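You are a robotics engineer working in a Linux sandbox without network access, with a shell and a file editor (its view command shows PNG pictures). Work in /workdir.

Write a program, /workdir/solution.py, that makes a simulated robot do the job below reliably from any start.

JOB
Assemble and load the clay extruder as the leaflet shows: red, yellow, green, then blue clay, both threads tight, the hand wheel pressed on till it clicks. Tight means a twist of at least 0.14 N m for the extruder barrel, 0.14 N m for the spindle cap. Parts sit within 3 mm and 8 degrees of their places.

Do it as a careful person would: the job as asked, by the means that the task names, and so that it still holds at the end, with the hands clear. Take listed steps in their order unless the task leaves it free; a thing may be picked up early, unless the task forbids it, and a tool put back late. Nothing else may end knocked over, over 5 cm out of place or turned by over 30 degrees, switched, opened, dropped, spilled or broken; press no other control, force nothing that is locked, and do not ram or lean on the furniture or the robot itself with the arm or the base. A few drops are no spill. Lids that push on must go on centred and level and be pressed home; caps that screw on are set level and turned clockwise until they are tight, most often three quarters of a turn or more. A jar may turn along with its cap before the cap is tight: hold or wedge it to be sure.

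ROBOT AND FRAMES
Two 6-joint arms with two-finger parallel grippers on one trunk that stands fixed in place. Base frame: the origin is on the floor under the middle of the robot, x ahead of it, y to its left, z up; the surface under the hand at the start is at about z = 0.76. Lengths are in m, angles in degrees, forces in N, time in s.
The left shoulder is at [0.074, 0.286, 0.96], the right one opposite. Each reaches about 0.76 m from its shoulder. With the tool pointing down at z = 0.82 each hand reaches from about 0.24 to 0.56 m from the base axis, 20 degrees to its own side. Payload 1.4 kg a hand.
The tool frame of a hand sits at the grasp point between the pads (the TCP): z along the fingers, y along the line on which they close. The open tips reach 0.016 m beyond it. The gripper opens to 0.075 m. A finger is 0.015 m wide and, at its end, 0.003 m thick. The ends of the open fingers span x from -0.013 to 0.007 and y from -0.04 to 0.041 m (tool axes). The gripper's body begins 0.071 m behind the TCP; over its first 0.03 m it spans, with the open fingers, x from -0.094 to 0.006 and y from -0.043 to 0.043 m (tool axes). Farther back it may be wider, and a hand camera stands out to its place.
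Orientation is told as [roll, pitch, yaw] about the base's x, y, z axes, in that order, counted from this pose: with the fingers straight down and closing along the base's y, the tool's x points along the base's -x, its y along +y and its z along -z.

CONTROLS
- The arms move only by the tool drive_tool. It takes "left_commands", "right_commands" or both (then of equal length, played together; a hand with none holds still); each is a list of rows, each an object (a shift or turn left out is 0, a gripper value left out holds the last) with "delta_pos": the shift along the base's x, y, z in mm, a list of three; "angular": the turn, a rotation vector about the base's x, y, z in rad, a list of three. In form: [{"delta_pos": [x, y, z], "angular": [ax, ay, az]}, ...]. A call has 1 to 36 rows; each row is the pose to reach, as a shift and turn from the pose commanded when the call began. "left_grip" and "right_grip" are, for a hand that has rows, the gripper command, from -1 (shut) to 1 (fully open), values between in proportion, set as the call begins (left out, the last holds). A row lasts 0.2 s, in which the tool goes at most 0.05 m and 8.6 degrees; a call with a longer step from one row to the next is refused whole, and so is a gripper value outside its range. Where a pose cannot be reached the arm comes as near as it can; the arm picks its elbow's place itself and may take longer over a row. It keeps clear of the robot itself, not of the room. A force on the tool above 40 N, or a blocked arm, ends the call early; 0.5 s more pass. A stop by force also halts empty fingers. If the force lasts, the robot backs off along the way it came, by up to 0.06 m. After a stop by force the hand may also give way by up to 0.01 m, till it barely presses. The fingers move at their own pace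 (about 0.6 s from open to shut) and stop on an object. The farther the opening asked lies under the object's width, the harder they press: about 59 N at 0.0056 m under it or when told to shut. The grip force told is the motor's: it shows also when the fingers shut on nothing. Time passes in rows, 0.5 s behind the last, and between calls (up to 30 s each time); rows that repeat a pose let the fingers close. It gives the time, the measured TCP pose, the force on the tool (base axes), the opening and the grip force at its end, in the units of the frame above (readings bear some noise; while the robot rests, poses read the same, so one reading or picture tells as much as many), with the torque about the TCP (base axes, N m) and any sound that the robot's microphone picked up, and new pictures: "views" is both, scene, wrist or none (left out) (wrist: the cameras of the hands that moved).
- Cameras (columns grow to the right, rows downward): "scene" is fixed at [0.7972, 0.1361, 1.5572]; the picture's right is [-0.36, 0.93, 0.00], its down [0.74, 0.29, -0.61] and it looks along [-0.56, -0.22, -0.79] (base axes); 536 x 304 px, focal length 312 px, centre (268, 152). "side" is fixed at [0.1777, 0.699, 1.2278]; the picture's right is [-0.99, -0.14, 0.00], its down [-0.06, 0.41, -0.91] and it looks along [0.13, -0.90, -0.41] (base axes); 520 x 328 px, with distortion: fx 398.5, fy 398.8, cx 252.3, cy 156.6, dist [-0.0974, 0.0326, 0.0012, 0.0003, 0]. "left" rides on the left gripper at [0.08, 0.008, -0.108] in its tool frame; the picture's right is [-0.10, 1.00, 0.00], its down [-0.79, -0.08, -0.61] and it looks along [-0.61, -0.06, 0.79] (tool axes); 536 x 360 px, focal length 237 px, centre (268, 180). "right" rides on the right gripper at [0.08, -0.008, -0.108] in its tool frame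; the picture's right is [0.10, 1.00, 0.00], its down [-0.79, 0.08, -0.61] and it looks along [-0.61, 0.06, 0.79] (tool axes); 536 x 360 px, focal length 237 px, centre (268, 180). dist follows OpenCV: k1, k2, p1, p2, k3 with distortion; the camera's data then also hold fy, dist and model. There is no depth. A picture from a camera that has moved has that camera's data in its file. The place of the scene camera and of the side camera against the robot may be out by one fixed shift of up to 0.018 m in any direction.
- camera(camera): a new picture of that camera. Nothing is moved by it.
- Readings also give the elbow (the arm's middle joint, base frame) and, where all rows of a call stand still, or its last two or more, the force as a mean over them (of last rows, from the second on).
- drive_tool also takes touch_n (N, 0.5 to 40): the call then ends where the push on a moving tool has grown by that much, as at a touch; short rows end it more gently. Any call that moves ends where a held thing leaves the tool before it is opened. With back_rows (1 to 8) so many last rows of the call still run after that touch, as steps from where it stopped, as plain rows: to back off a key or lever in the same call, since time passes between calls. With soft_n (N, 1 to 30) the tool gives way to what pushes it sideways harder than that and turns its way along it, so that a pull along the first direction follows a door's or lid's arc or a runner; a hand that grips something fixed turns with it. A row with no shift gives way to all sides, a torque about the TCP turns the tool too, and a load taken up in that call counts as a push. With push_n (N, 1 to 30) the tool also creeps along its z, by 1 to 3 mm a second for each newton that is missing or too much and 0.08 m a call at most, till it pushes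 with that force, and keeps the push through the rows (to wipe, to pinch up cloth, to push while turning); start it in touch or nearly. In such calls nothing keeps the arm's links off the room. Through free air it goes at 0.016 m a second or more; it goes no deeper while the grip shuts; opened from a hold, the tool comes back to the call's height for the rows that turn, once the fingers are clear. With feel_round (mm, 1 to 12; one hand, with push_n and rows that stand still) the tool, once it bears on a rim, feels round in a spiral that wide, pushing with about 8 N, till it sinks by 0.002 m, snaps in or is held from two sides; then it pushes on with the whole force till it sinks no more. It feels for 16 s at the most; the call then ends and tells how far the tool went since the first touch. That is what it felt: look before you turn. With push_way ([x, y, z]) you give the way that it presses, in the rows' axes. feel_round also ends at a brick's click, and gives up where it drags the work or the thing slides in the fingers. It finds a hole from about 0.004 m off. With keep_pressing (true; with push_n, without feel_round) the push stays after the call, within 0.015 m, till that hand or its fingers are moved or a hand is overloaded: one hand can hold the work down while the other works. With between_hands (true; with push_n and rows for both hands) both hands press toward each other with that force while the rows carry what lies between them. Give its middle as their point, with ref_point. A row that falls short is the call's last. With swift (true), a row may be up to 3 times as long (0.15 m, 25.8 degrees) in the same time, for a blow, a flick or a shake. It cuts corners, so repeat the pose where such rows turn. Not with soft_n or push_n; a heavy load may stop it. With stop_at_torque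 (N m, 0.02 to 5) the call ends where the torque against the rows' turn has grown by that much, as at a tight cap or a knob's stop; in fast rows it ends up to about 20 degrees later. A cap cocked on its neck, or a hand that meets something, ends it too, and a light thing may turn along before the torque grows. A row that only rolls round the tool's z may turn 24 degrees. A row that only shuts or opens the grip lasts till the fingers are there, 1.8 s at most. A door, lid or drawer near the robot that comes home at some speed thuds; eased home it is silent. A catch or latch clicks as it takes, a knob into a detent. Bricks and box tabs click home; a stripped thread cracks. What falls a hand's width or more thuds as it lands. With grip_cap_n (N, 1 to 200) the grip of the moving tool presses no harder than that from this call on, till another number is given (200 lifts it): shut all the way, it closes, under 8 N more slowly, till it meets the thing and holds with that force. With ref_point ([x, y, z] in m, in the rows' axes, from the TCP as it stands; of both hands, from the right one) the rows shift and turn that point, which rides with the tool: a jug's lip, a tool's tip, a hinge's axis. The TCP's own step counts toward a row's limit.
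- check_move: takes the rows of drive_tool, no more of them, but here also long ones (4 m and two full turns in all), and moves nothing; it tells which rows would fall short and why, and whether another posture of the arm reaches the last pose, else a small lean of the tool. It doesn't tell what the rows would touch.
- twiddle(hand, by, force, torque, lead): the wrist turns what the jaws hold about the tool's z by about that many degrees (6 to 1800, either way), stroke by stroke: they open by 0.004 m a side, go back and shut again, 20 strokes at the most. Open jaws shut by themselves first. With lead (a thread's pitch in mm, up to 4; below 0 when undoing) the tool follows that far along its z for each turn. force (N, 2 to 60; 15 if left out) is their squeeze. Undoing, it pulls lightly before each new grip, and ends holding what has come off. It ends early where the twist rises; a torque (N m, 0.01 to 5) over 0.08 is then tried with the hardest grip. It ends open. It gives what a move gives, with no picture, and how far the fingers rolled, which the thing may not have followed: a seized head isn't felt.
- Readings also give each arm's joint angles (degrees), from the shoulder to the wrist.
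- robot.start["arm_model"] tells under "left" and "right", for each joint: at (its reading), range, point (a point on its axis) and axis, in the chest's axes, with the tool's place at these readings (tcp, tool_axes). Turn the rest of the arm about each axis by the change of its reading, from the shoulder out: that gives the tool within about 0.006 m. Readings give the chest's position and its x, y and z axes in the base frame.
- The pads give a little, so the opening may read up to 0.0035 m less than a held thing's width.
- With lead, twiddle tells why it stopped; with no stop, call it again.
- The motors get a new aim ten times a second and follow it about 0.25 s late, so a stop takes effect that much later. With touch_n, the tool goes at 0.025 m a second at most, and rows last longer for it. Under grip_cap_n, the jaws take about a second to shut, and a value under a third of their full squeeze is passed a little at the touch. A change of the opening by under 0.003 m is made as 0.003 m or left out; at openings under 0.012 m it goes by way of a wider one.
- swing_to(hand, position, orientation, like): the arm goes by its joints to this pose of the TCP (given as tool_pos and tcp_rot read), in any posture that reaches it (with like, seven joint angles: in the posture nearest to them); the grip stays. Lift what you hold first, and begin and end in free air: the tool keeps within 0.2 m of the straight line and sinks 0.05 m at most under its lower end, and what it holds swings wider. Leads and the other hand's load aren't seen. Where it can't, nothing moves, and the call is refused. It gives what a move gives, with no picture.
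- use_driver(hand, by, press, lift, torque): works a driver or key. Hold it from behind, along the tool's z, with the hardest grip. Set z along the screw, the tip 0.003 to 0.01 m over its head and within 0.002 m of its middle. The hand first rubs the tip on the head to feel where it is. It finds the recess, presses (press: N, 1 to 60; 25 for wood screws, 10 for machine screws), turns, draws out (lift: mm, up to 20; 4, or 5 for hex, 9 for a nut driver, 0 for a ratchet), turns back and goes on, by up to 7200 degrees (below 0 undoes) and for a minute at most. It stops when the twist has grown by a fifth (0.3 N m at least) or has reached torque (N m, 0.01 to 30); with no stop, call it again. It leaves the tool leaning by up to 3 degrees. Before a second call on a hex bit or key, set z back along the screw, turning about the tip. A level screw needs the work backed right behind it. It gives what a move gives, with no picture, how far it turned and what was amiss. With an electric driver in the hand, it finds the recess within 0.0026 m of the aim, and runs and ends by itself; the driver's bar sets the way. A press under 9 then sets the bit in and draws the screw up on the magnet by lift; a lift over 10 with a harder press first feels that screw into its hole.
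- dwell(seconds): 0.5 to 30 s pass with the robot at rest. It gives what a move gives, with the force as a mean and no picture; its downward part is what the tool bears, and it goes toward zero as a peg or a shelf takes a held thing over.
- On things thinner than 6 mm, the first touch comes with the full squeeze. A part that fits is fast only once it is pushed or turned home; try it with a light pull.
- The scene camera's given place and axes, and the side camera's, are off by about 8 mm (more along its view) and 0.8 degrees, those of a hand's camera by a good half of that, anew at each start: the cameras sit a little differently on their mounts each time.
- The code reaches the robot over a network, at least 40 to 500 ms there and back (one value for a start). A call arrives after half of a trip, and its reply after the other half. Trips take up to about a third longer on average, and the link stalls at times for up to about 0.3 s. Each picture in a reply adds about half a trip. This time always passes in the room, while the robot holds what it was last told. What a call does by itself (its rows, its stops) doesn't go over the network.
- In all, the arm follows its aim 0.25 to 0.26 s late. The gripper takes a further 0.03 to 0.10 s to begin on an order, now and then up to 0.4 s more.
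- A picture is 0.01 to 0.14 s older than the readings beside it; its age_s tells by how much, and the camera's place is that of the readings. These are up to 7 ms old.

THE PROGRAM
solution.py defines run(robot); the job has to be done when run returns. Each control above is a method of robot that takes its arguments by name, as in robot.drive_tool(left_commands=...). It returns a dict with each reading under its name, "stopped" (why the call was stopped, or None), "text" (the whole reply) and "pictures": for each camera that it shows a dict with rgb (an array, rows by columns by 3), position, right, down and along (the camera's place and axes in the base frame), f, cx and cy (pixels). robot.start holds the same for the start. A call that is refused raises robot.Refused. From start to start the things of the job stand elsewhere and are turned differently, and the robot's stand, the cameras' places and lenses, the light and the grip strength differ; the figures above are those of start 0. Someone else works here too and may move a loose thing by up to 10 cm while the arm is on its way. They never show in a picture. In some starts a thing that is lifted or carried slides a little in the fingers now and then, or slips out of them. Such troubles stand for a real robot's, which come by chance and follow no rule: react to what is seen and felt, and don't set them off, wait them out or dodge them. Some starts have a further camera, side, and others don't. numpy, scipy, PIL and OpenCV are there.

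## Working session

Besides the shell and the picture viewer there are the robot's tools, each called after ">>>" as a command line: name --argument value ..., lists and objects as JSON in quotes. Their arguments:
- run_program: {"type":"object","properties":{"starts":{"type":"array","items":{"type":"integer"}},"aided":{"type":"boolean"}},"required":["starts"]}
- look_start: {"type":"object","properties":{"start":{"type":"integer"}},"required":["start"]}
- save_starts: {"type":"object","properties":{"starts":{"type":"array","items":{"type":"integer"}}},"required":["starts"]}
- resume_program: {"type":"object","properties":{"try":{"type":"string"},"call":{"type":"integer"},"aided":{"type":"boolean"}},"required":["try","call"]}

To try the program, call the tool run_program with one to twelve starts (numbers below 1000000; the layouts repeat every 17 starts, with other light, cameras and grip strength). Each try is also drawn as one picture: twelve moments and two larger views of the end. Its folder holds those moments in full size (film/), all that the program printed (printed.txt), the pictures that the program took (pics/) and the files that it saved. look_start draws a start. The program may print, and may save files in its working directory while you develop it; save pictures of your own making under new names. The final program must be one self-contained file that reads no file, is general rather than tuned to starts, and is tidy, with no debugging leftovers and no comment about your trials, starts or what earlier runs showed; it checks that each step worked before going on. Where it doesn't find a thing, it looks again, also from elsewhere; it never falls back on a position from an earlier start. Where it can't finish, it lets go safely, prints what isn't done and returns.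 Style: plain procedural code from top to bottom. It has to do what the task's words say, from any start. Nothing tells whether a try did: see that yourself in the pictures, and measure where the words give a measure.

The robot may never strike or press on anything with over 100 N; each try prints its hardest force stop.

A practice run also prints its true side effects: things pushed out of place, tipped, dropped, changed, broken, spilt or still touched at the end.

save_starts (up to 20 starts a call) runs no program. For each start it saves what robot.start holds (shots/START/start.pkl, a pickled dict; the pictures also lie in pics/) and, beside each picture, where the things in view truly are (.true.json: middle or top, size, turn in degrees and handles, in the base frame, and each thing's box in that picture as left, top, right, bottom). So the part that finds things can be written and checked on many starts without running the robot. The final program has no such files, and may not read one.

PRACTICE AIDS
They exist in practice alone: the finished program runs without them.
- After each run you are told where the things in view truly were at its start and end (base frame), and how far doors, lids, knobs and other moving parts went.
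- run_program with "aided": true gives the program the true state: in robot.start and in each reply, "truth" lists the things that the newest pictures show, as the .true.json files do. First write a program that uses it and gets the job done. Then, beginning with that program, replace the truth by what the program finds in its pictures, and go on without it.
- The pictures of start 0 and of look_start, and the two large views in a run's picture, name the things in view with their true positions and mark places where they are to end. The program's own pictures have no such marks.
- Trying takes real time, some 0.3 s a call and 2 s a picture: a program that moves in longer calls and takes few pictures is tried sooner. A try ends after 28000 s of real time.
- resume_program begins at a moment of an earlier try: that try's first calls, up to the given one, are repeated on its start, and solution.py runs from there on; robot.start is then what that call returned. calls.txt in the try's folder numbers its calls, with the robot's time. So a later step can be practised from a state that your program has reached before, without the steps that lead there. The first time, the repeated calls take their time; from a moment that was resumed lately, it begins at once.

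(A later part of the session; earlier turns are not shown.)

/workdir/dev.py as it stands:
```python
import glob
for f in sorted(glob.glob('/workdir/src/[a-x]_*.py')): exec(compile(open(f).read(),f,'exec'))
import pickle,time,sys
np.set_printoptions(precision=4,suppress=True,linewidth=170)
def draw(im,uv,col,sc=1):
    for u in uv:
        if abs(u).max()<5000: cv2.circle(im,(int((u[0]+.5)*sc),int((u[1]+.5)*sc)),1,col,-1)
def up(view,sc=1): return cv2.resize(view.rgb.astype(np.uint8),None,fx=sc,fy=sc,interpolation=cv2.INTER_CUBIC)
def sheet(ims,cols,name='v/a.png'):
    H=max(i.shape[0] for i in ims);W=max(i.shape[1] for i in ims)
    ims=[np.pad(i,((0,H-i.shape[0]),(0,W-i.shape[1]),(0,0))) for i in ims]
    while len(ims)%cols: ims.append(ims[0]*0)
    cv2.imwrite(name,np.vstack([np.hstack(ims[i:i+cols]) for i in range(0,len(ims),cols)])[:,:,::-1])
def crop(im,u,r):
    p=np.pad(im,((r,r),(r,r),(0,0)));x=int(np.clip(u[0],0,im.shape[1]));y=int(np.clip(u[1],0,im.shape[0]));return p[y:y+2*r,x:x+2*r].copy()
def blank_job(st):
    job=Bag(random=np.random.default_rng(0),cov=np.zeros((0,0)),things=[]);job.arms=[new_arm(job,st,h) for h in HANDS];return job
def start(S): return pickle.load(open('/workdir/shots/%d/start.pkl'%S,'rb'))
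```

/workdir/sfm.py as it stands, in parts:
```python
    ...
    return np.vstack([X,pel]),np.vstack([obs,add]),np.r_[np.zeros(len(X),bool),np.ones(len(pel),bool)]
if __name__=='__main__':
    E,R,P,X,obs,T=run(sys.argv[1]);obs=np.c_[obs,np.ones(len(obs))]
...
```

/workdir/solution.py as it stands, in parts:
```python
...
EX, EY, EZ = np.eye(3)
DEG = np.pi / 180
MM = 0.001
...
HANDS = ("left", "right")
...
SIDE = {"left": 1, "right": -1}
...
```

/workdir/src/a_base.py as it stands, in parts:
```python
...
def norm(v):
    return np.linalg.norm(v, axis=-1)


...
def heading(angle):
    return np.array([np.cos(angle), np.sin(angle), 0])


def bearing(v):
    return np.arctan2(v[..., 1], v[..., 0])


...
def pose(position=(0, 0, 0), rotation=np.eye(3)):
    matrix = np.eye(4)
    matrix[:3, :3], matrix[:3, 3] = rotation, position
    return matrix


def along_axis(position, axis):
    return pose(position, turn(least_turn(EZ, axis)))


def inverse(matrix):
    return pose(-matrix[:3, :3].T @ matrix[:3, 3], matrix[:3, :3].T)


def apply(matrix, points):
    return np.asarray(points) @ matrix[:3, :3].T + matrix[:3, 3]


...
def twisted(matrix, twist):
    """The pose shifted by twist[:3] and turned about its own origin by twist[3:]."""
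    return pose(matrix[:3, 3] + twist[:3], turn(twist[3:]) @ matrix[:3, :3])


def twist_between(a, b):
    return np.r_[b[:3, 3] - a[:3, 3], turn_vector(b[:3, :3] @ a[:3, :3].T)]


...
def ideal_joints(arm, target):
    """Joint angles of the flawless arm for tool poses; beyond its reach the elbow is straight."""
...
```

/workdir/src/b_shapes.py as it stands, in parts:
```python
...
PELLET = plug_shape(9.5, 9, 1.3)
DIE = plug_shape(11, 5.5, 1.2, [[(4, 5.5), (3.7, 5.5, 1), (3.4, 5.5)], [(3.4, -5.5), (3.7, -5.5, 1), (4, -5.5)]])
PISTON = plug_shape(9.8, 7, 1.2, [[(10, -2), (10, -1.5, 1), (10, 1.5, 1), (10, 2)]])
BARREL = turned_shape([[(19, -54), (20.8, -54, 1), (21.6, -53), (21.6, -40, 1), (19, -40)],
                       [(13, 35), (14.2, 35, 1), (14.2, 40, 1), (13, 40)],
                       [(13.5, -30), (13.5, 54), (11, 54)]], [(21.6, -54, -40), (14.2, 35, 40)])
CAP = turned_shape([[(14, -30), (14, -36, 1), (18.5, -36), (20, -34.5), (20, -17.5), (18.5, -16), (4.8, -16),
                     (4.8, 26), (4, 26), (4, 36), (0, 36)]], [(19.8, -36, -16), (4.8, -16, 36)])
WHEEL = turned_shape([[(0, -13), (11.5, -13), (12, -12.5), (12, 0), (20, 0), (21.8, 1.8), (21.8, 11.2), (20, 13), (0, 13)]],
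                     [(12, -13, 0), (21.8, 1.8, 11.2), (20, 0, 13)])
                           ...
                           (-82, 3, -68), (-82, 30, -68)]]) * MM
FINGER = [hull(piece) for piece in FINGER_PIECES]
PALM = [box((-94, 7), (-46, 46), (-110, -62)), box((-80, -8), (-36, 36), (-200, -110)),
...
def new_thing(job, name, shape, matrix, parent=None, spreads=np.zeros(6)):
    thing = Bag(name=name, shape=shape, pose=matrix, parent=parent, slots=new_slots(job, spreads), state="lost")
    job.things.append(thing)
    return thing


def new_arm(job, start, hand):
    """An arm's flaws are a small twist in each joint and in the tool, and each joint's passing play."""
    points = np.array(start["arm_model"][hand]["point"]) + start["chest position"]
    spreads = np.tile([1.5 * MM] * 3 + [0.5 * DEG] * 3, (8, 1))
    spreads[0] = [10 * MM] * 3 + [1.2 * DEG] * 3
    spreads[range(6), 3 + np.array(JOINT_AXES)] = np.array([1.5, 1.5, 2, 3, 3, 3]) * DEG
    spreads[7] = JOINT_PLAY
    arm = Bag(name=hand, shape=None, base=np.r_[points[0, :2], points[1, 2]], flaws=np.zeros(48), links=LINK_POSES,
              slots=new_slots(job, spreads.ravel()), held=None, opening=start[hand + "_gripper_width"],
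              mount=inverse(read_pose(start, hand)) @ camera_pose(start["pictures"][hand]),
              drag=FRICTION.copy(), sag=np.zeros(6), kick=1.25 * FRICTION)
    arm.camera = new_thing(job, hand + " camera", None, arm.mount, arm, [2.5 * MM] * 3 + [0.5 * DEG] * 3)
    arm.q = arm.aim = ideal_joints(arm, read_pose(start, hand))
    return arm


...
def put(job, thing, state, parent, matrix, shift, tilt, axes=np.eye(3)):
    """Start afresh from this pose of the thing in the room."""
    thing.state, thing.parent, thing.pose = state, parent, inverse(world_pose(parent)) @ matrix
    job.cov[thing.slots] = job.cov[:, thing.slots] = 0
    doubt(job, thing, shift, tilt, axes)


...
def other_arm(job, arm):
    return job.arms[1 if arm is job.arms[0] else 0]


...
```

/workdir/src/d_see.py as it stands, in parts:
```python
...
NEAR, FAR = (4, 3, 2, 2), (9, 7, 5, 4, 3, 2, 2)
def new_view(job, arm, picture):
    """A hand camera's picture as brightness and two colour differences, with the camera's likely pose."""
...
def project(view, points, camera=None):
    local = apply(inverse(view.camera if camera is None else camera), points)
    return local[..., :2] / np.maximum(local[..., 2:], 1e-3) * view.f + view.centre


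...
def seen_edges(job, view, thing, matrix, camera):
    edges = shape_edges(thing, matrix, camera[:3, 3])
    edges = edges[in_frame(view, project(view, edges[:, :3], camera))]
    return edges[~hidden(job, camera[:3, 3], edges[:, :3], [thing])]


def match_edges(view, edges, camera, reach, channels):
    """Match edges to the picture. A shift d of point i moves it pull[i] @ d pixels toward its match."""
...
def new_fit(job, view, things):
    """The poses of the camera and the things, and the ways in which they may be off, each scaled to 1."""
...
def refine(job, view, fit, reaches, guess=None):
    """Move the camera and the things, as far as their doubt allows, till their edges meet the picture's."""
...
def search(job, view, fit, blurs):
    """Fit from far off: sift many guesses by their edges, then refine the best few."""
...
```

View /workdir/v/a.png

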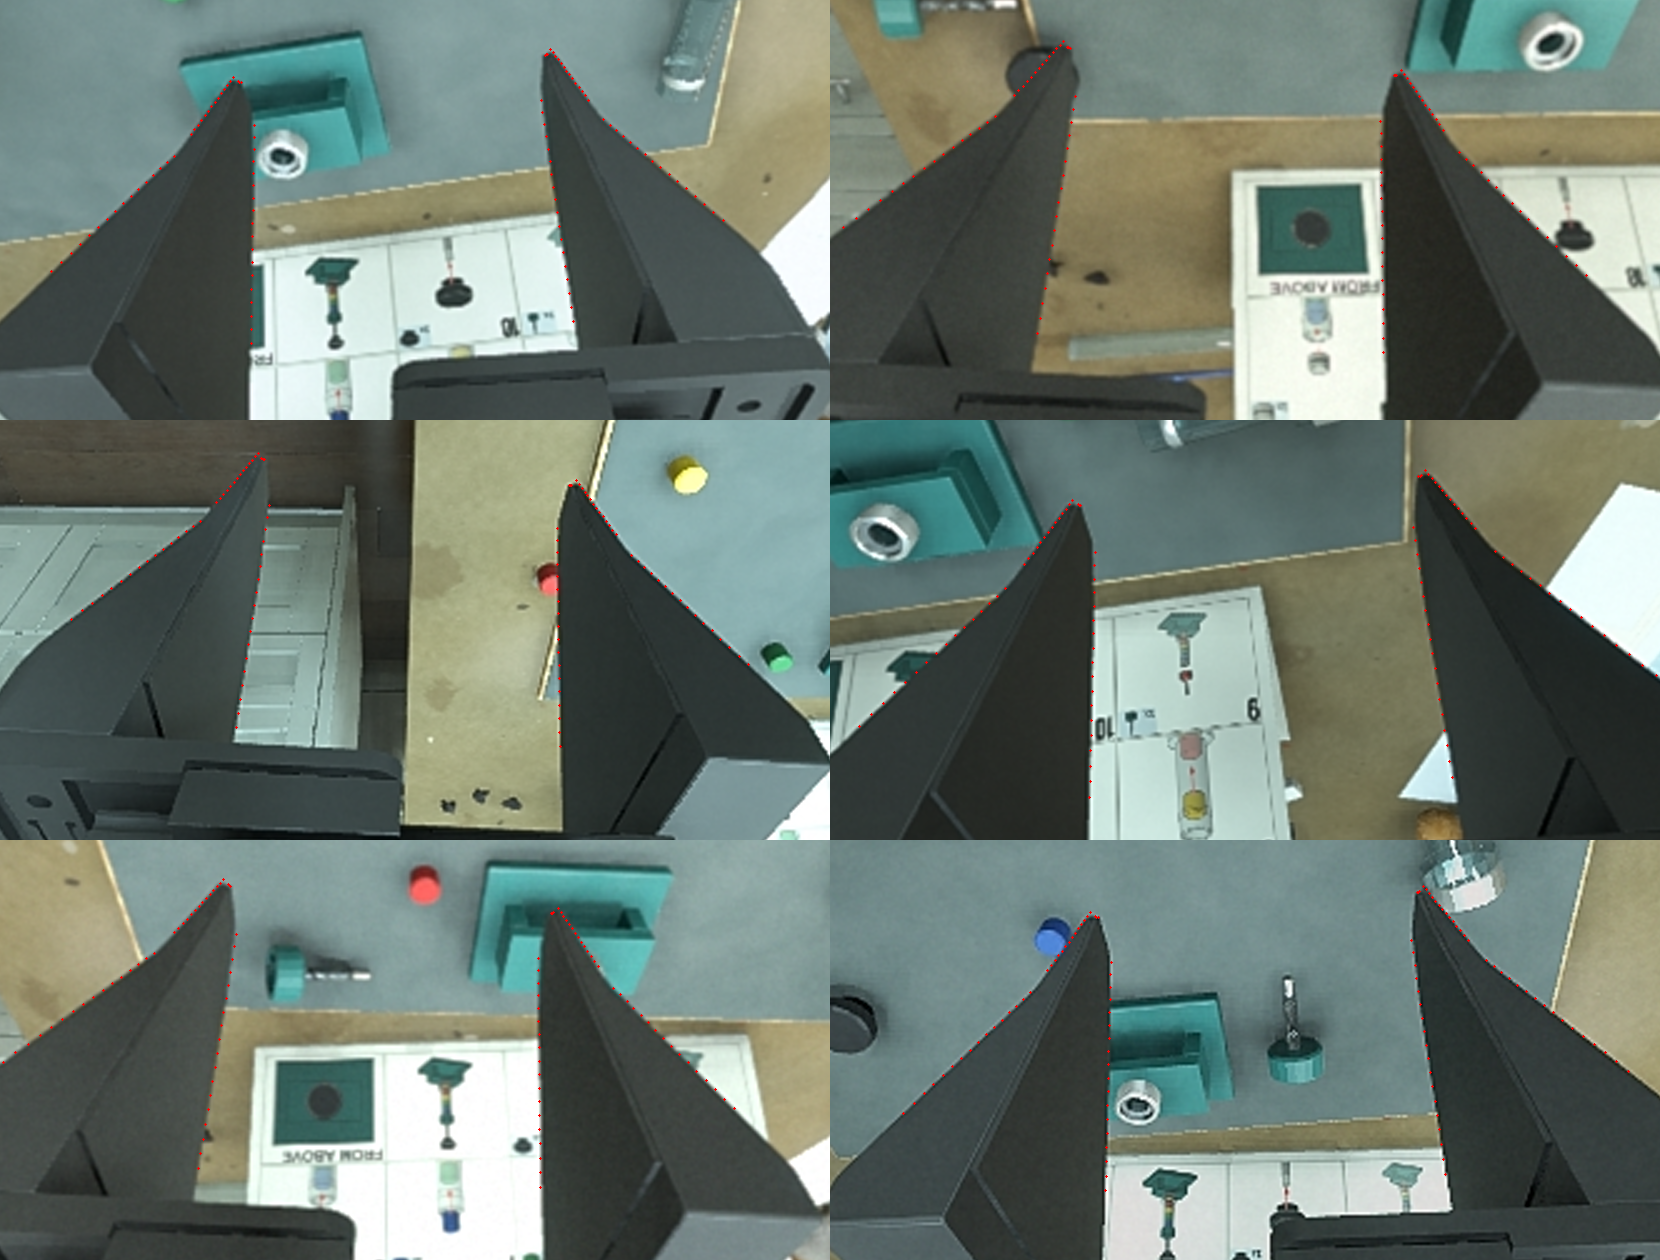

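```bash
cd /workdir && cat > t11.py <<'EOF'
from dev import *
groups=[]
own=[v for v in pickle.load(open('runs/006_start10/views.pkl','rb')) if v.tag=='own']
for S in range(17):
    st=start(S)
    for k in (0,1):
        job=blank_job(st);arm=job.arms[k];job.cov[arm.camera.slots,arm.camera.slots]=np.diag([4*MM]*3+[.4*DEG]*3)**2;p=st['pictures'][arm.name];g=[(new_view(job,arm,p),arm.opening)]
        if S==10: g+=[(new_view(job,arm,dict(p,rgb=v.rgb)),v.opening) for v in own if v.hand==arm.name and v.opening>.01]
        groups.append((job,arm,g))
G=[None]*len(groups);E0=FINGER_EDGES.copy()
for it in range(12):
    A=np.eye(24)/(1.5*MM)**2;b=A@(E0-FINGER_EDGES).ravel();T=[];sup=[]
    for n,(job,arm,g) in enumerate(groups):
        arm.opening=g[0][1];f0=new_fit(job,g[0][0],[arm])
        if it==0: G[n]=search(job,g[0][0],f0,(5,3,2)).guess
        camera,tool=[twisted(m,t) for m,t in zip(f0.start,(f0.root@G[n]).reshape(-1,6))];R=[]
        for v,o in g:
            arm.opening=o;m=match_edges(v,seen_edges(job,v,arm,tool,camera),camera,4 if it<3 else 2,(1,1,1));sup.append(m.support)
            loc=apply(inverse(tool),m.points);s=np.sign(loc[:,1]);loc[:,1]=abs(loc[:,1])-o/2
            pull=m.pull@tool[:3,:3];pull[:,1]*=s;Jp=np.zeros((len(loc),24))
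            for i,p in enumerate(loc):
                best=None
                for e,(a,c) in enumerate(FINGER_EDGES):
                    t=np.clip((p-a)@(c-a)/((c-a)@(c-a)),0,1);d=norm(a+t*(c-a)-p)
                    if best is None or d<best[0]: best=(d,e,t)
                _,e,t=best;Jp[i,6*e:6*e+3]=pull[i]*(1-t);Jp[i,6*e+3:6*e+6]=pull[i]*t
            Jz=np.c_[m.pull,np.cross(m.points-tool[:3,3],m.pull)]@f0.root[6:12]-np.c_[m.pull,np.cross(m.points-camera[:3,3],m.pull)]@f0.root[:6]
            R.append((Jp,Jz,m.offsets,m.weights/(1+(m.offsets/1.)**2)**1.5*(.5 if len(g)==1 else 8)))
        Jp,Jz,r,w=[np.concatenate(x) for x in zip(*R)]
        Hzz=Jz.T@(Jz*w[:,None])+np.eye(12);Hzp=Jz.T@(Jp*w[:,None]);gz=Jz.T@(w*r)-G[n]
        A+=Jp.T@(Jp*w[:,None])-Hzp.T@np.linalg.solve(Hzz,Hzp);b+=Jp.T@(w*r)-Hzp.T@np.linalg.solve(Hzz,gz)
        T.append((twist_between(arm.mount,inverse(tool)@camera),Hzz,Hzp,gz))
    d=np.linalg.solve(A,b);FINGER_EDGES+=d.reshape(4,2,3)
    for n,(t,Hzz,Hzp,gz) in enumerate(T): G[n]=G[n]+np.linalg.solve(Hzz,gz-Hzp@d)
    T=np.array([t[0] for t in T])/[MM,MM,MM,DEG,DEG,DEG];print(np.round(np.mean(sup),2),np.min(sup).round(2),T.mean(0).round(2),T.std(0).round(2))
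print((FINGER_EDGES/MM).round(1).tolist());print(T[20:22]);print(T[::2].mean(0),T[1::2].mean(0));print(np.corrcoef(T.T).round(2))
EOF
python3 t11.py
```

```text
0.83 0.69 [ 0.11  0.11 -0.41  0.07 -0.4  -0.02] [4.14 2.53 4.31 0.27 0.11 0.15]
0.91 0.86 [-0.55  0.09  0.04  0.07 -0.01 -0.03] [4.13 2.55 4.32 0.26 0.1  0.15]
0.92 0.87 [-0.49  0.1   0.03  0.07 -0.01 -0.03] [4.18 2.56 4.32 0.26 0.12 0.14]
0.93 0.89 [-0.49  0.09  0.15  0.07 -0.   -0.03] [4.18 2.57 4.33 0.26 0.12 0.15]
0.93 0.89 [-0.51  0.1   0.23  0.07 -0.   -0.03] [4.19 2.58 4.34 0.26 0.12 0.15]
0.93 0.89 [-0.54  0.09  0.3   0.07 -0.   -0.03] [4.19 2.57 4.34 0.26 0.12 0.15]
0.93 0.89 [-0.56  0.09  0.35  0.07 -0.   -0.03] [4.19 2.58 4.35 0.26 0.12 0.16]
0.93 0.89 [-0.56  0.09  0.37  0.07 -0.   -0.03] [4.19 2.57 4.35 0.26 0.12 0.15]
0.93 0.89 [-0.56  0.09  0.37  0.07 -0.   -0.03] [4.19 2.57 4.35 0.26 0.12 0.15]
0.93 0.89 [-0.56  0.09  0.36  0.07 -0.   -0.03] [4.19 2.57 4.35 0.26 0.12 0.15]
0.93 0.89 [-0.56  0.09  0.36  0.07 -0.   -0.03] [4.19 2.57 4.35 0.26 0.12 0.15]
0.93 0.89 [-0.55  0.1   0.35  0.07 -0.   -0.03] [4.19 2.57 4.35 0.26 0.12 0.15]
[[[5.8, 2.8, 14.0], [5.8, 7.4, -12.0]], [[6.1, 8.3, -15.0], [6.0, 22.0, -47.4]], [[-5.6, -0.3, 14.6], [-44.9, 1.8, -29.1]], [[5.2, 1.0, 15.1], [5.3, 2.0, 15.2]]]
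[[ 2.4071 -0.6114 -1.1848  0.0896  0.1744 -0.096 ]
 [-0.7784  7.1987  2.4719 -0.228  -0.1095  0.2102]]
[-0.4695  0.3153  0.6698  0.1309 -0.002  -0.0816] [-0.6374 -0.1243  0.0328  0.0054 -0.0059  0.017 ]
[[ 1.   -0.01 -0.62  0.15  0.07 -0.25]
 [-0.01  1.    0.1  -0.39 -0.48  0.14]
 [-0.62  0.1   1.    0.02  0.18 -0.07]
 [ 0.15 -0.39  0.02  1.    0.41 -0.88]
 [ 0.07 -0.48  0.18  0.41  1.   -0.31]
 [-0.25  0.14 -0.07 -0.88 -0.31  1.  ]]
```

```bash
cd /workdir && python3 - <<'EOF'
import re
s=open('src/b_shapes.py').read()
a=s.index('FINGER_EDGES');b=s.index('FINGER = ')
s=s[:a]+'''FINGER_EDGES = np.array([[(6.2, 2.8, 13.9), (6.2, 7.4, -12.1)], [(6.5, 8.3, -15.1), (6.4, 22.0, -47.5)],
                         [(-5.2, -0.3, 14.5), (-44.5, 1.8, -29.2)], [(5.6, 1.0, 15.0), (5.7, 2.0, 15.1)]]) * MM
FINGER_PIECES = np.array([[(x, y, z) for xs, ys, z in cuts for x in xs for y in ys] for cuts in (
    [((6, -4.5), (0, 2.5), 15.3), ((6.3, -30), (0.5, 7.6), -13)],
    [((6.3, -30), (0.5, 7.6), -13), ((6.5, -80), (3.5, 30), -66)])]) * MM
'''+s[b:]
s=s.replace('[2.5 * MM] * 3 + [0.5 * DEG] * 3)','[4 * MM] * 3 + [0.4 * DEG] * 3)')
open('src/b_shapes.py','w').write(s)
EOF
cat > t12.py <<'EOF'
from dev import *
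V6=pickle.load(open('runs/006_start10/views.pkl','rb'));V7=pickle.load(open('runs/007_start10/views.pkl','rb'));st=start(10)
def mk(v,name,shape,T,shift,tilt):
    job=blank_job(st);arm=job.arms[HANDS.index(v.hand)];arm.opening=v.opening
    tool=v.camera@inverse(arm.mount);arm.q=ideal_joints(arm,tool);job.cov*=1e-6
    o=other_arm(job,arm);o.q=o.q*[0,1,1,1,1,1]+[SIDE[o.name],0,0,0,0,0]
    c=v.camera;w=new_view(job,arm,dict(rgb=v.rgb,f=v.f,cx=268,cy=180,position=c[:3,3],right=c[:3,0],down=c[:3,1],along=c[:3,2]));job.cov*=1e-6
    t=new_thing(job,name,shape,T);put(job,t,'loose',None,T,shift,tilt);return job,w,t
def tr(v,name):
    return [t for t in v.truth if name in t['name']]
def ax(yaw,tilt): return heading(yaw*DEG)*np.sin(tilt*DEG)+EZ*np.cos(tilt*DEG)
cases=[]
for v in V6+V7:
    if v.tag=='pellet1': cases.append((v,'yellow',pose([.342,.085,.778])))
    if v.tag=='die': cases.append((v,'die',pose([.332,-.037,.7745])))
    if v.tag=='piston': cases.append((v,'piston',pose([.362,.293,.776])))
    if v.tag=='wheel': cases.append((v,'wheel',pose(tr(v,'wheel')[0]['centre'])))
    if v.tag=='barrel': cases.append((v,'barrel',along_axis(tr(v,'barrel')[0]['centre'],ax(88,95))))
    if v.tag=='cap': cases.append((v,'cap',along_axis(tr(v,'cap')[0]['centre'],ax(62,107))))
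SH=dict(yellow=PELLET,die=DIE,piston=PISTON,wheel=WHEEL,barrel=BARREL,cap=CAP)
if __name__=='__main__':
    ims=[];out=[]
    for v,name,T in cases:
        if name not in sys.argv[1:]: continue
        big=name in('barrel','cap')
        job,w,t=mk(v,name,SH[name],T,np.array([6,6,3])*MM,np.array([2,2,12 if big else 1])*DEG)
        fit=search(job,w,new_fit(job,w,[t]),(8,6,4,3,2));fit=refine(job,w,fit,NEAR,fit.guess);P=fit.poses[0];a=P[:3,2]
        print(name,round(fit.support,2),((P[:3,3]-T[:3,3])/MM).round(1),(bearing(a)/DEG).round(1),(np.arccos(a[2])/DEG).round(1));out.append((v,name,P))
        u=project(w,fit.matches[0].points);lo=np.maximum(u.min(0)-12,0).astype(int);hi=np.minimum(u.max(0)+12,[536,360]).astype(int);sc=min(520/(hi-lo)[0],420/(hi-lo)[1])
        im=cv2.resize((255*(w.rgb[lo[1]:hi[1],lo[0]:hi[0]]/255)**.7).astype(np.uint8),None,fx=sc,fy=sc,interpolation=cv2.INTER_CUBIC);draw(im,u-lo,(255,0,0),sc);ims.append(im[::-1,::-1])
    sheet(ims,3);pickle.dump(out,open('v/poses_%s.pkl'%sys.argv[1],'wb'))
EOF
python3 t12.py yellow die piston wheel
```

```text
Traceback (most recent call last):
  File "/workdir/t12.py", line 27, in <module>
    fit=search(job,w,new_fit(job,w,[t]),(8,6,4,3,2));fit=refine(job,w,fit,NEAR,fit.guess);P=fit.poses[0];a=P[:3,2]
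                                                         ~~~~~~^^^^^^^^^^^^^^^^^^^^^^^^^^
  File "/workdir/src/d_see.py", line 131, in refine
    return Bag(**vars(fit), guess=guess, cov=np.linalg.inv(information), camera=camera, poses=poses,
TypeError: types.SimpleNamespace() got multiple values for keyword argument 'guess'
```

View /workdir/v/a.png

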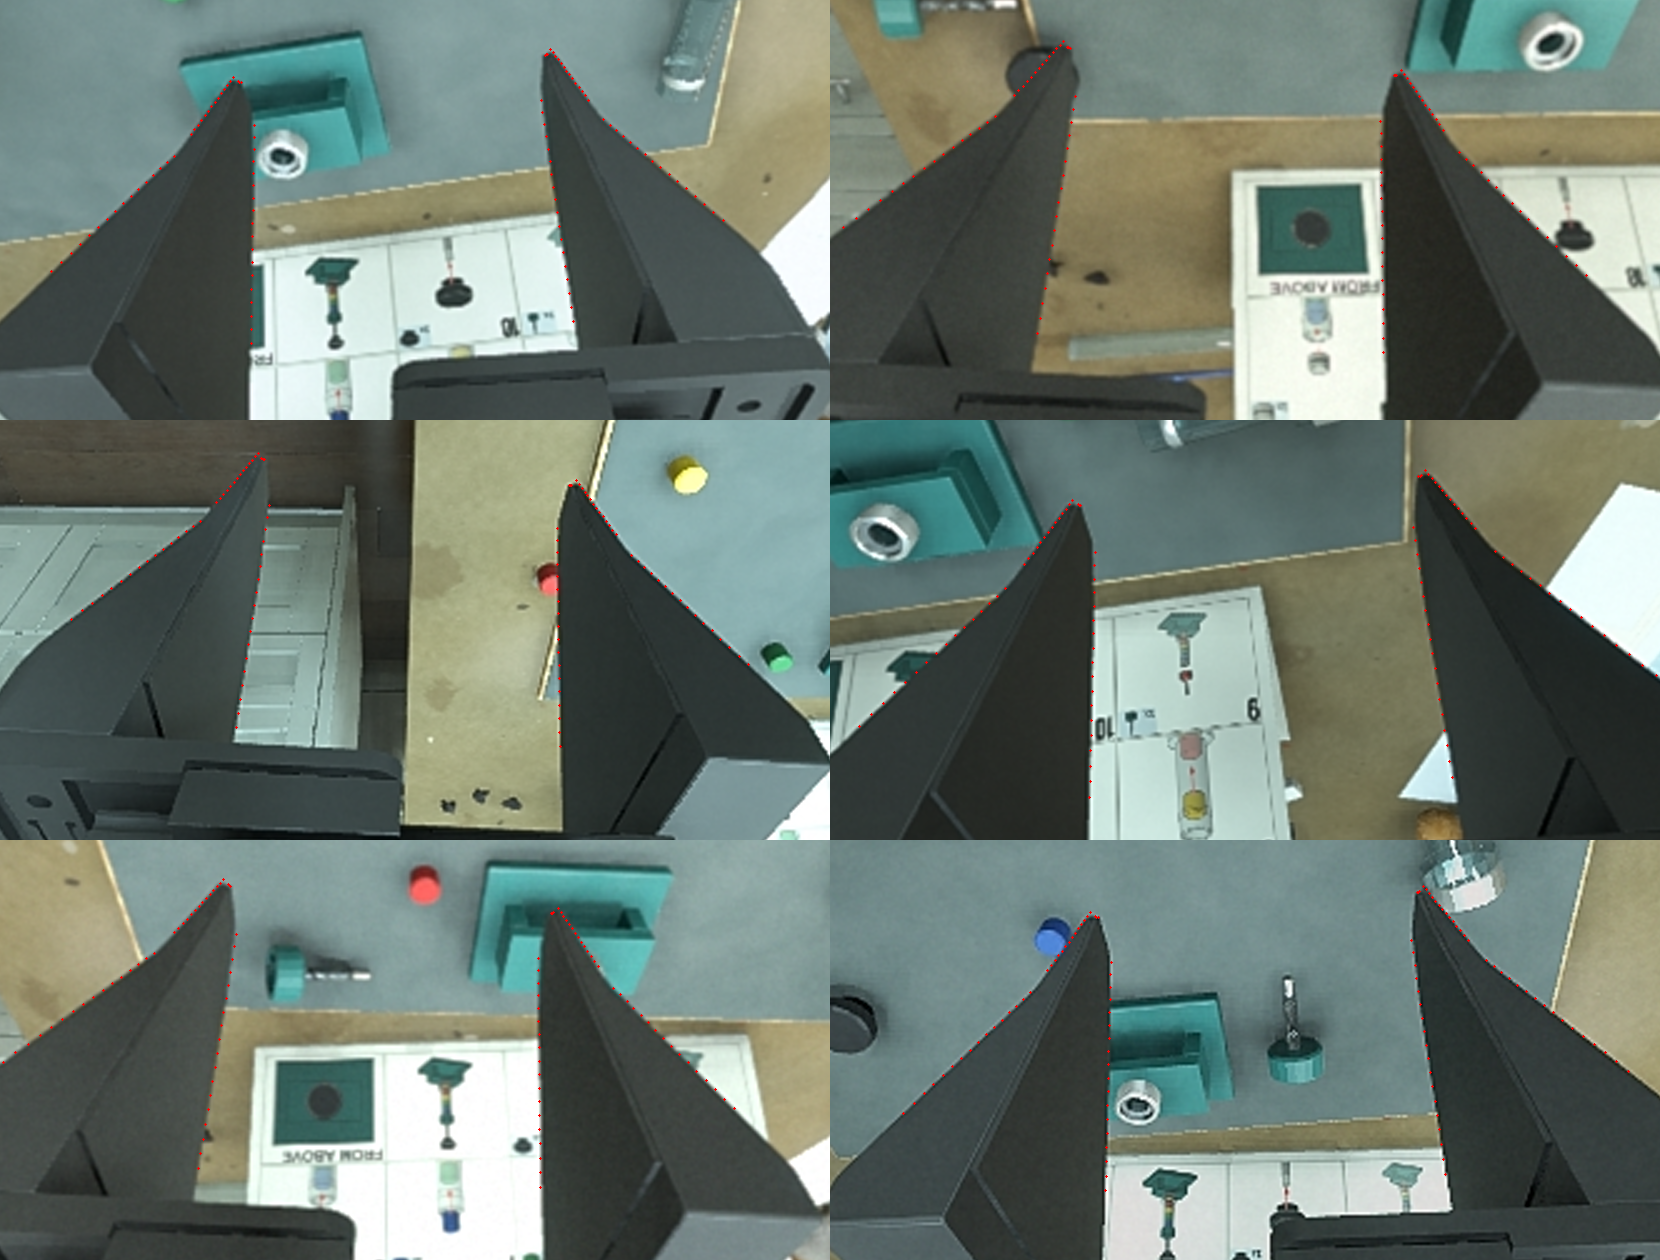

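```bash
cd /workdir && python3 - <<'EOF'
s=open('src/d_see.py').read()
s=s.replace('''            return Bag(**vars(fit), guess=guess, cov=np.linalg.inv(information), camera=camera, poses=poses,
                       matches=matches, hits=hits, support=hits / (count + 3))''','''            return Bag(gain=fit.gain, guess=guess, cov=np.linalg.inv(information), camera=camera, poses=poses,
                       matches=matches, hits=hits, support=hits / (count + 3))''')
open('src/d_see.py','w').write(s)
s=open('t12.py').read().replace('fit=refine(job,w,fit,NEAR,fit.guess)','fit=refine(job,w,new_fit(job,w,[t]),NEAR,fit.guess)')
open('t12.py','w').write(s)
EOF
rm v/a.png; python3 t12.py yellow die piston wheel
```

```text
yellow 0.86 [-2.1 -1.1  4.6] 145.0 0.3
yellow 0.9 [-2.9  2.3  1.1] -81.8 0.3
yellow 0.87 [1.2 1.5 0.5] -81.6 0.5
die 0.83 [-3.3 -0.5  0.9] -149.5 1.5
die 0.7 [-6.3 -1.4  5.3] -88.6 1.2
die 0.78 [-12.2  -5.5   8.3] 175.6 1.8
wheel 0.88 [-10.1  -6.7   3.2] 142.0 0.3
wheel 0.7 [-12.4  -4.2   3.1] -164.5 1.1
wheel 0.79 [-17.6  -2.2   3.9] 79.9 2.2
piston 0.62 [ 0.7  9.4 11.9] -41.1 2.2
piston 0.72 [-5.9  5.5  6.5] -158.9 0.8
wheel 0.66 [-6.1 -0.5 -0.6] 100.4 1.1
wheel 0.64 [-6.5 -0.7  0.3] -103.6 0.5
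```

View /workdir/v/a.png

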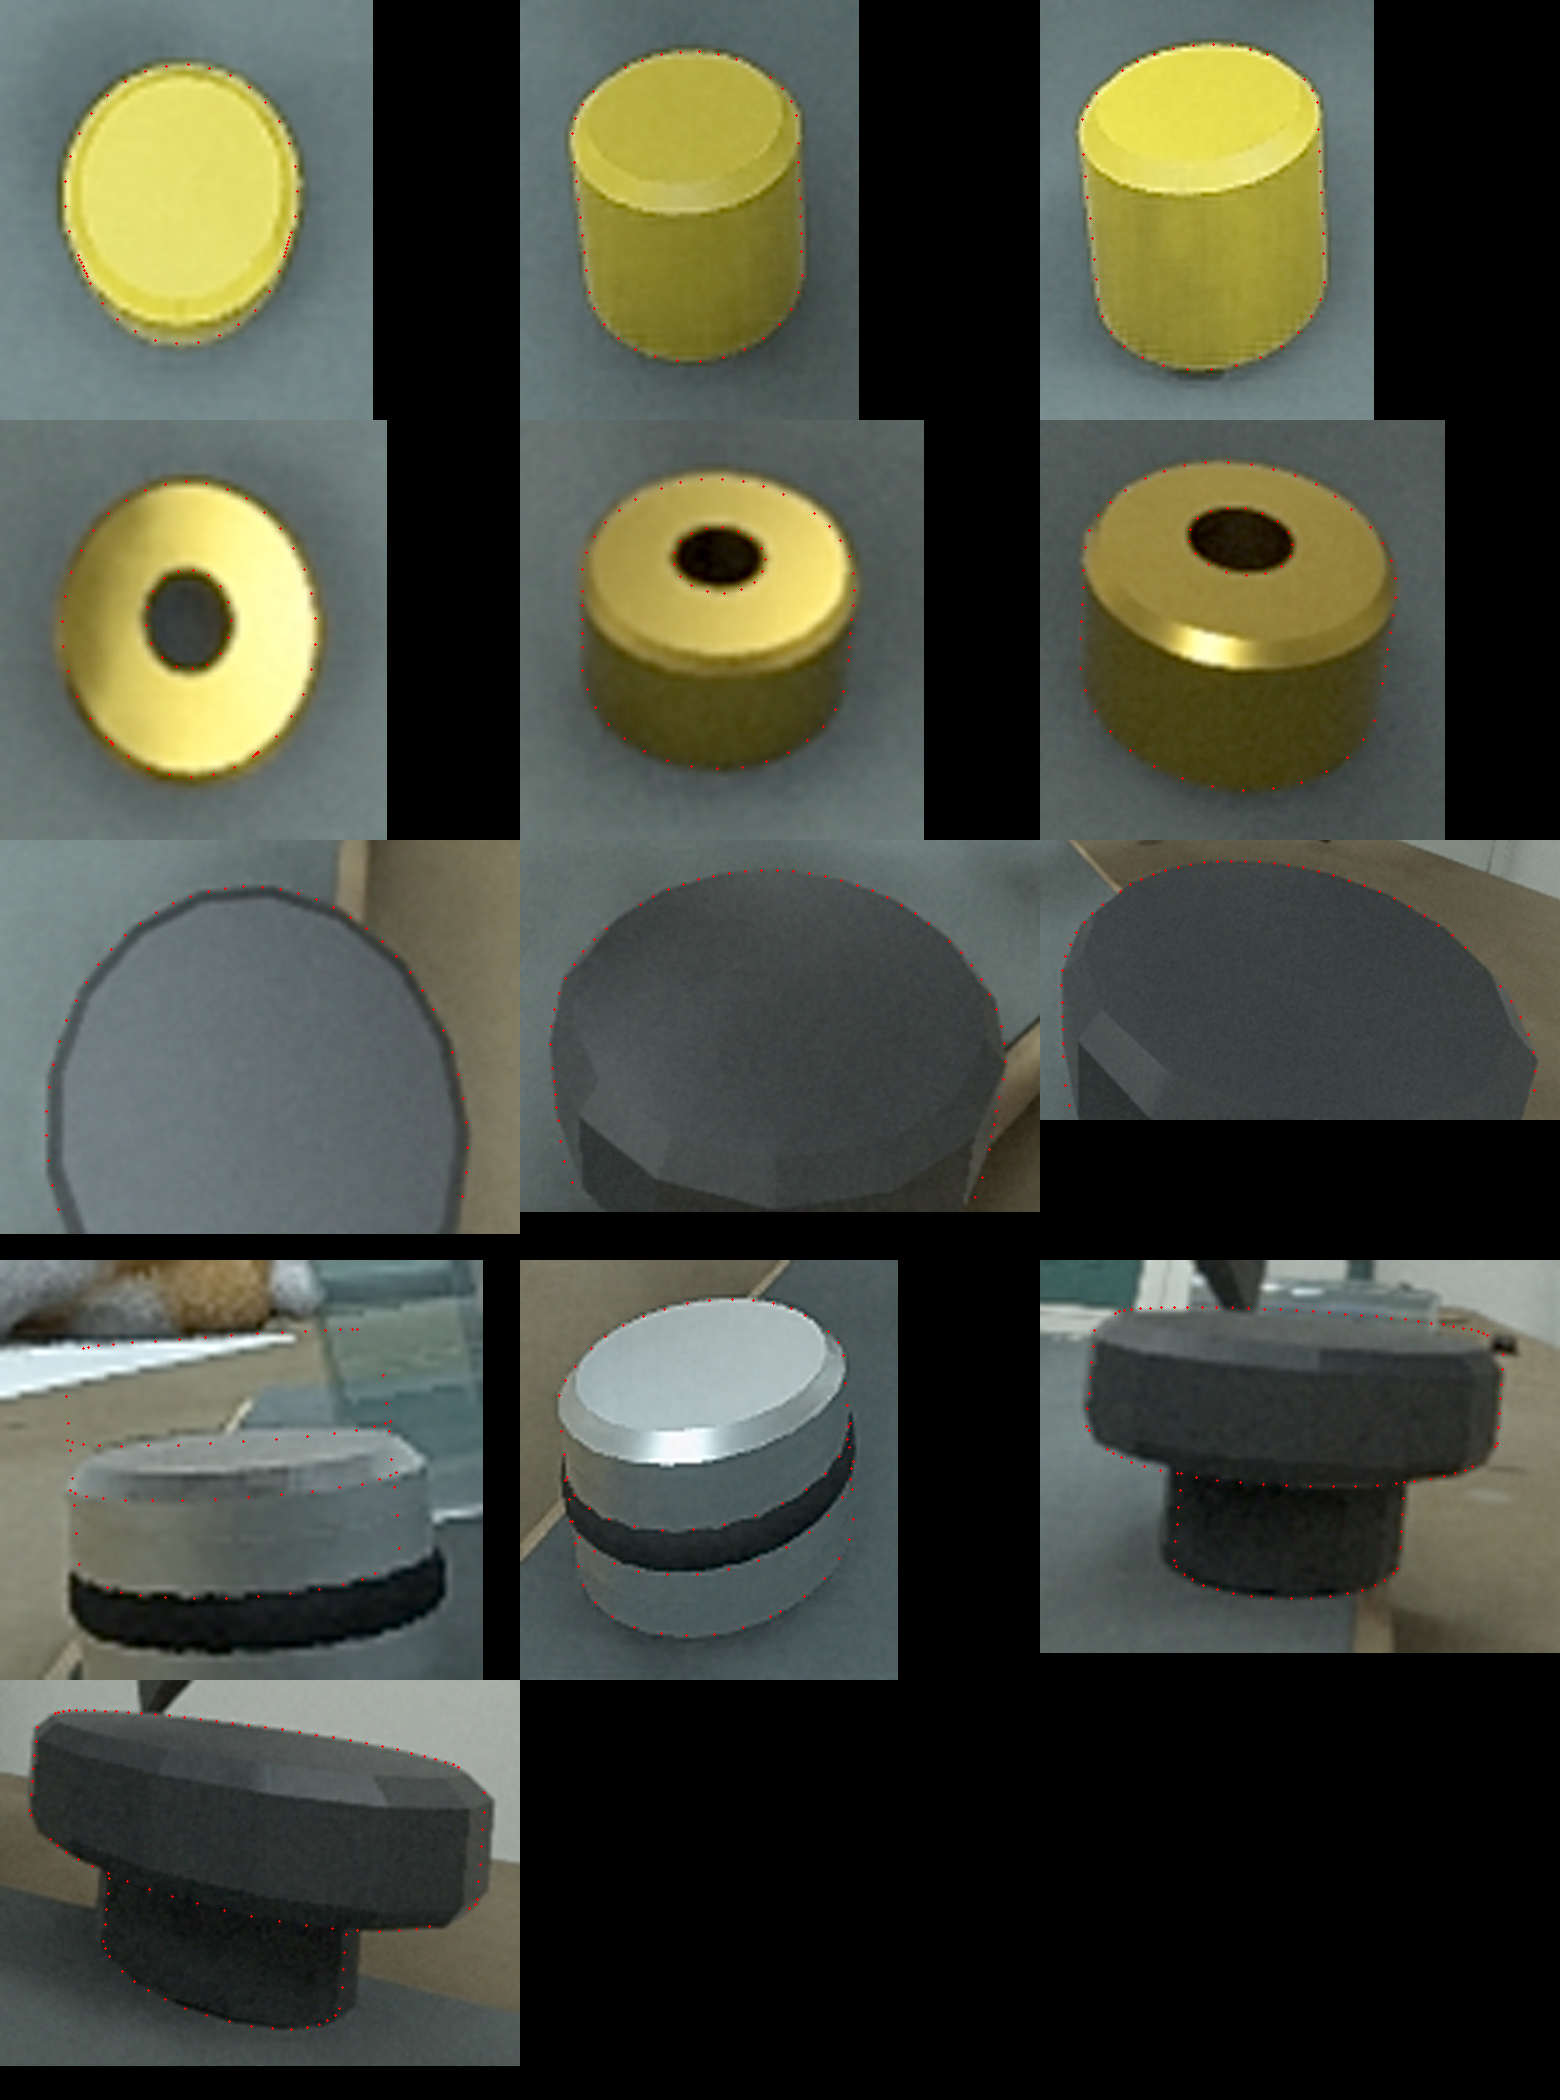

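```bash
cd /workdir && rm v/a.png; python3 t12.py barrel cap
```

```text
barrel 0.62 [-2.4  3.8  3. ] 91.9 94.0
cap 0.58 [-2.6 -4.3  1.6] 72.7 110.1
cap 0.42 [-11.  -10.6   2.1] 73.3 110.8
cap 0.47 [-6.7 -6.3  4.3] 73.5 107.5
cap 0.58 [-1.2 -0.6  4.1] 74.5 106.2
cap 0.73 [-13.5  -2.2   4.9] 75.9 108.6
barrel 0.53 [-9.6  9.   4.7] 96.4 94.1
barrel 0.57 [-3.1  1.4 -0.3] 94.6 96.1
barrel 0.64 [-3.9  3.9  2.6] 89.3 95.3
barrel 0.7 [-4.7 -3.   2. ] 88.9 95.5
cap 0.31 [26.3  5.   8. ] 82.1 105.0
cap 0.55 [12.9  2.7 12.8] 62.6 105.6
```

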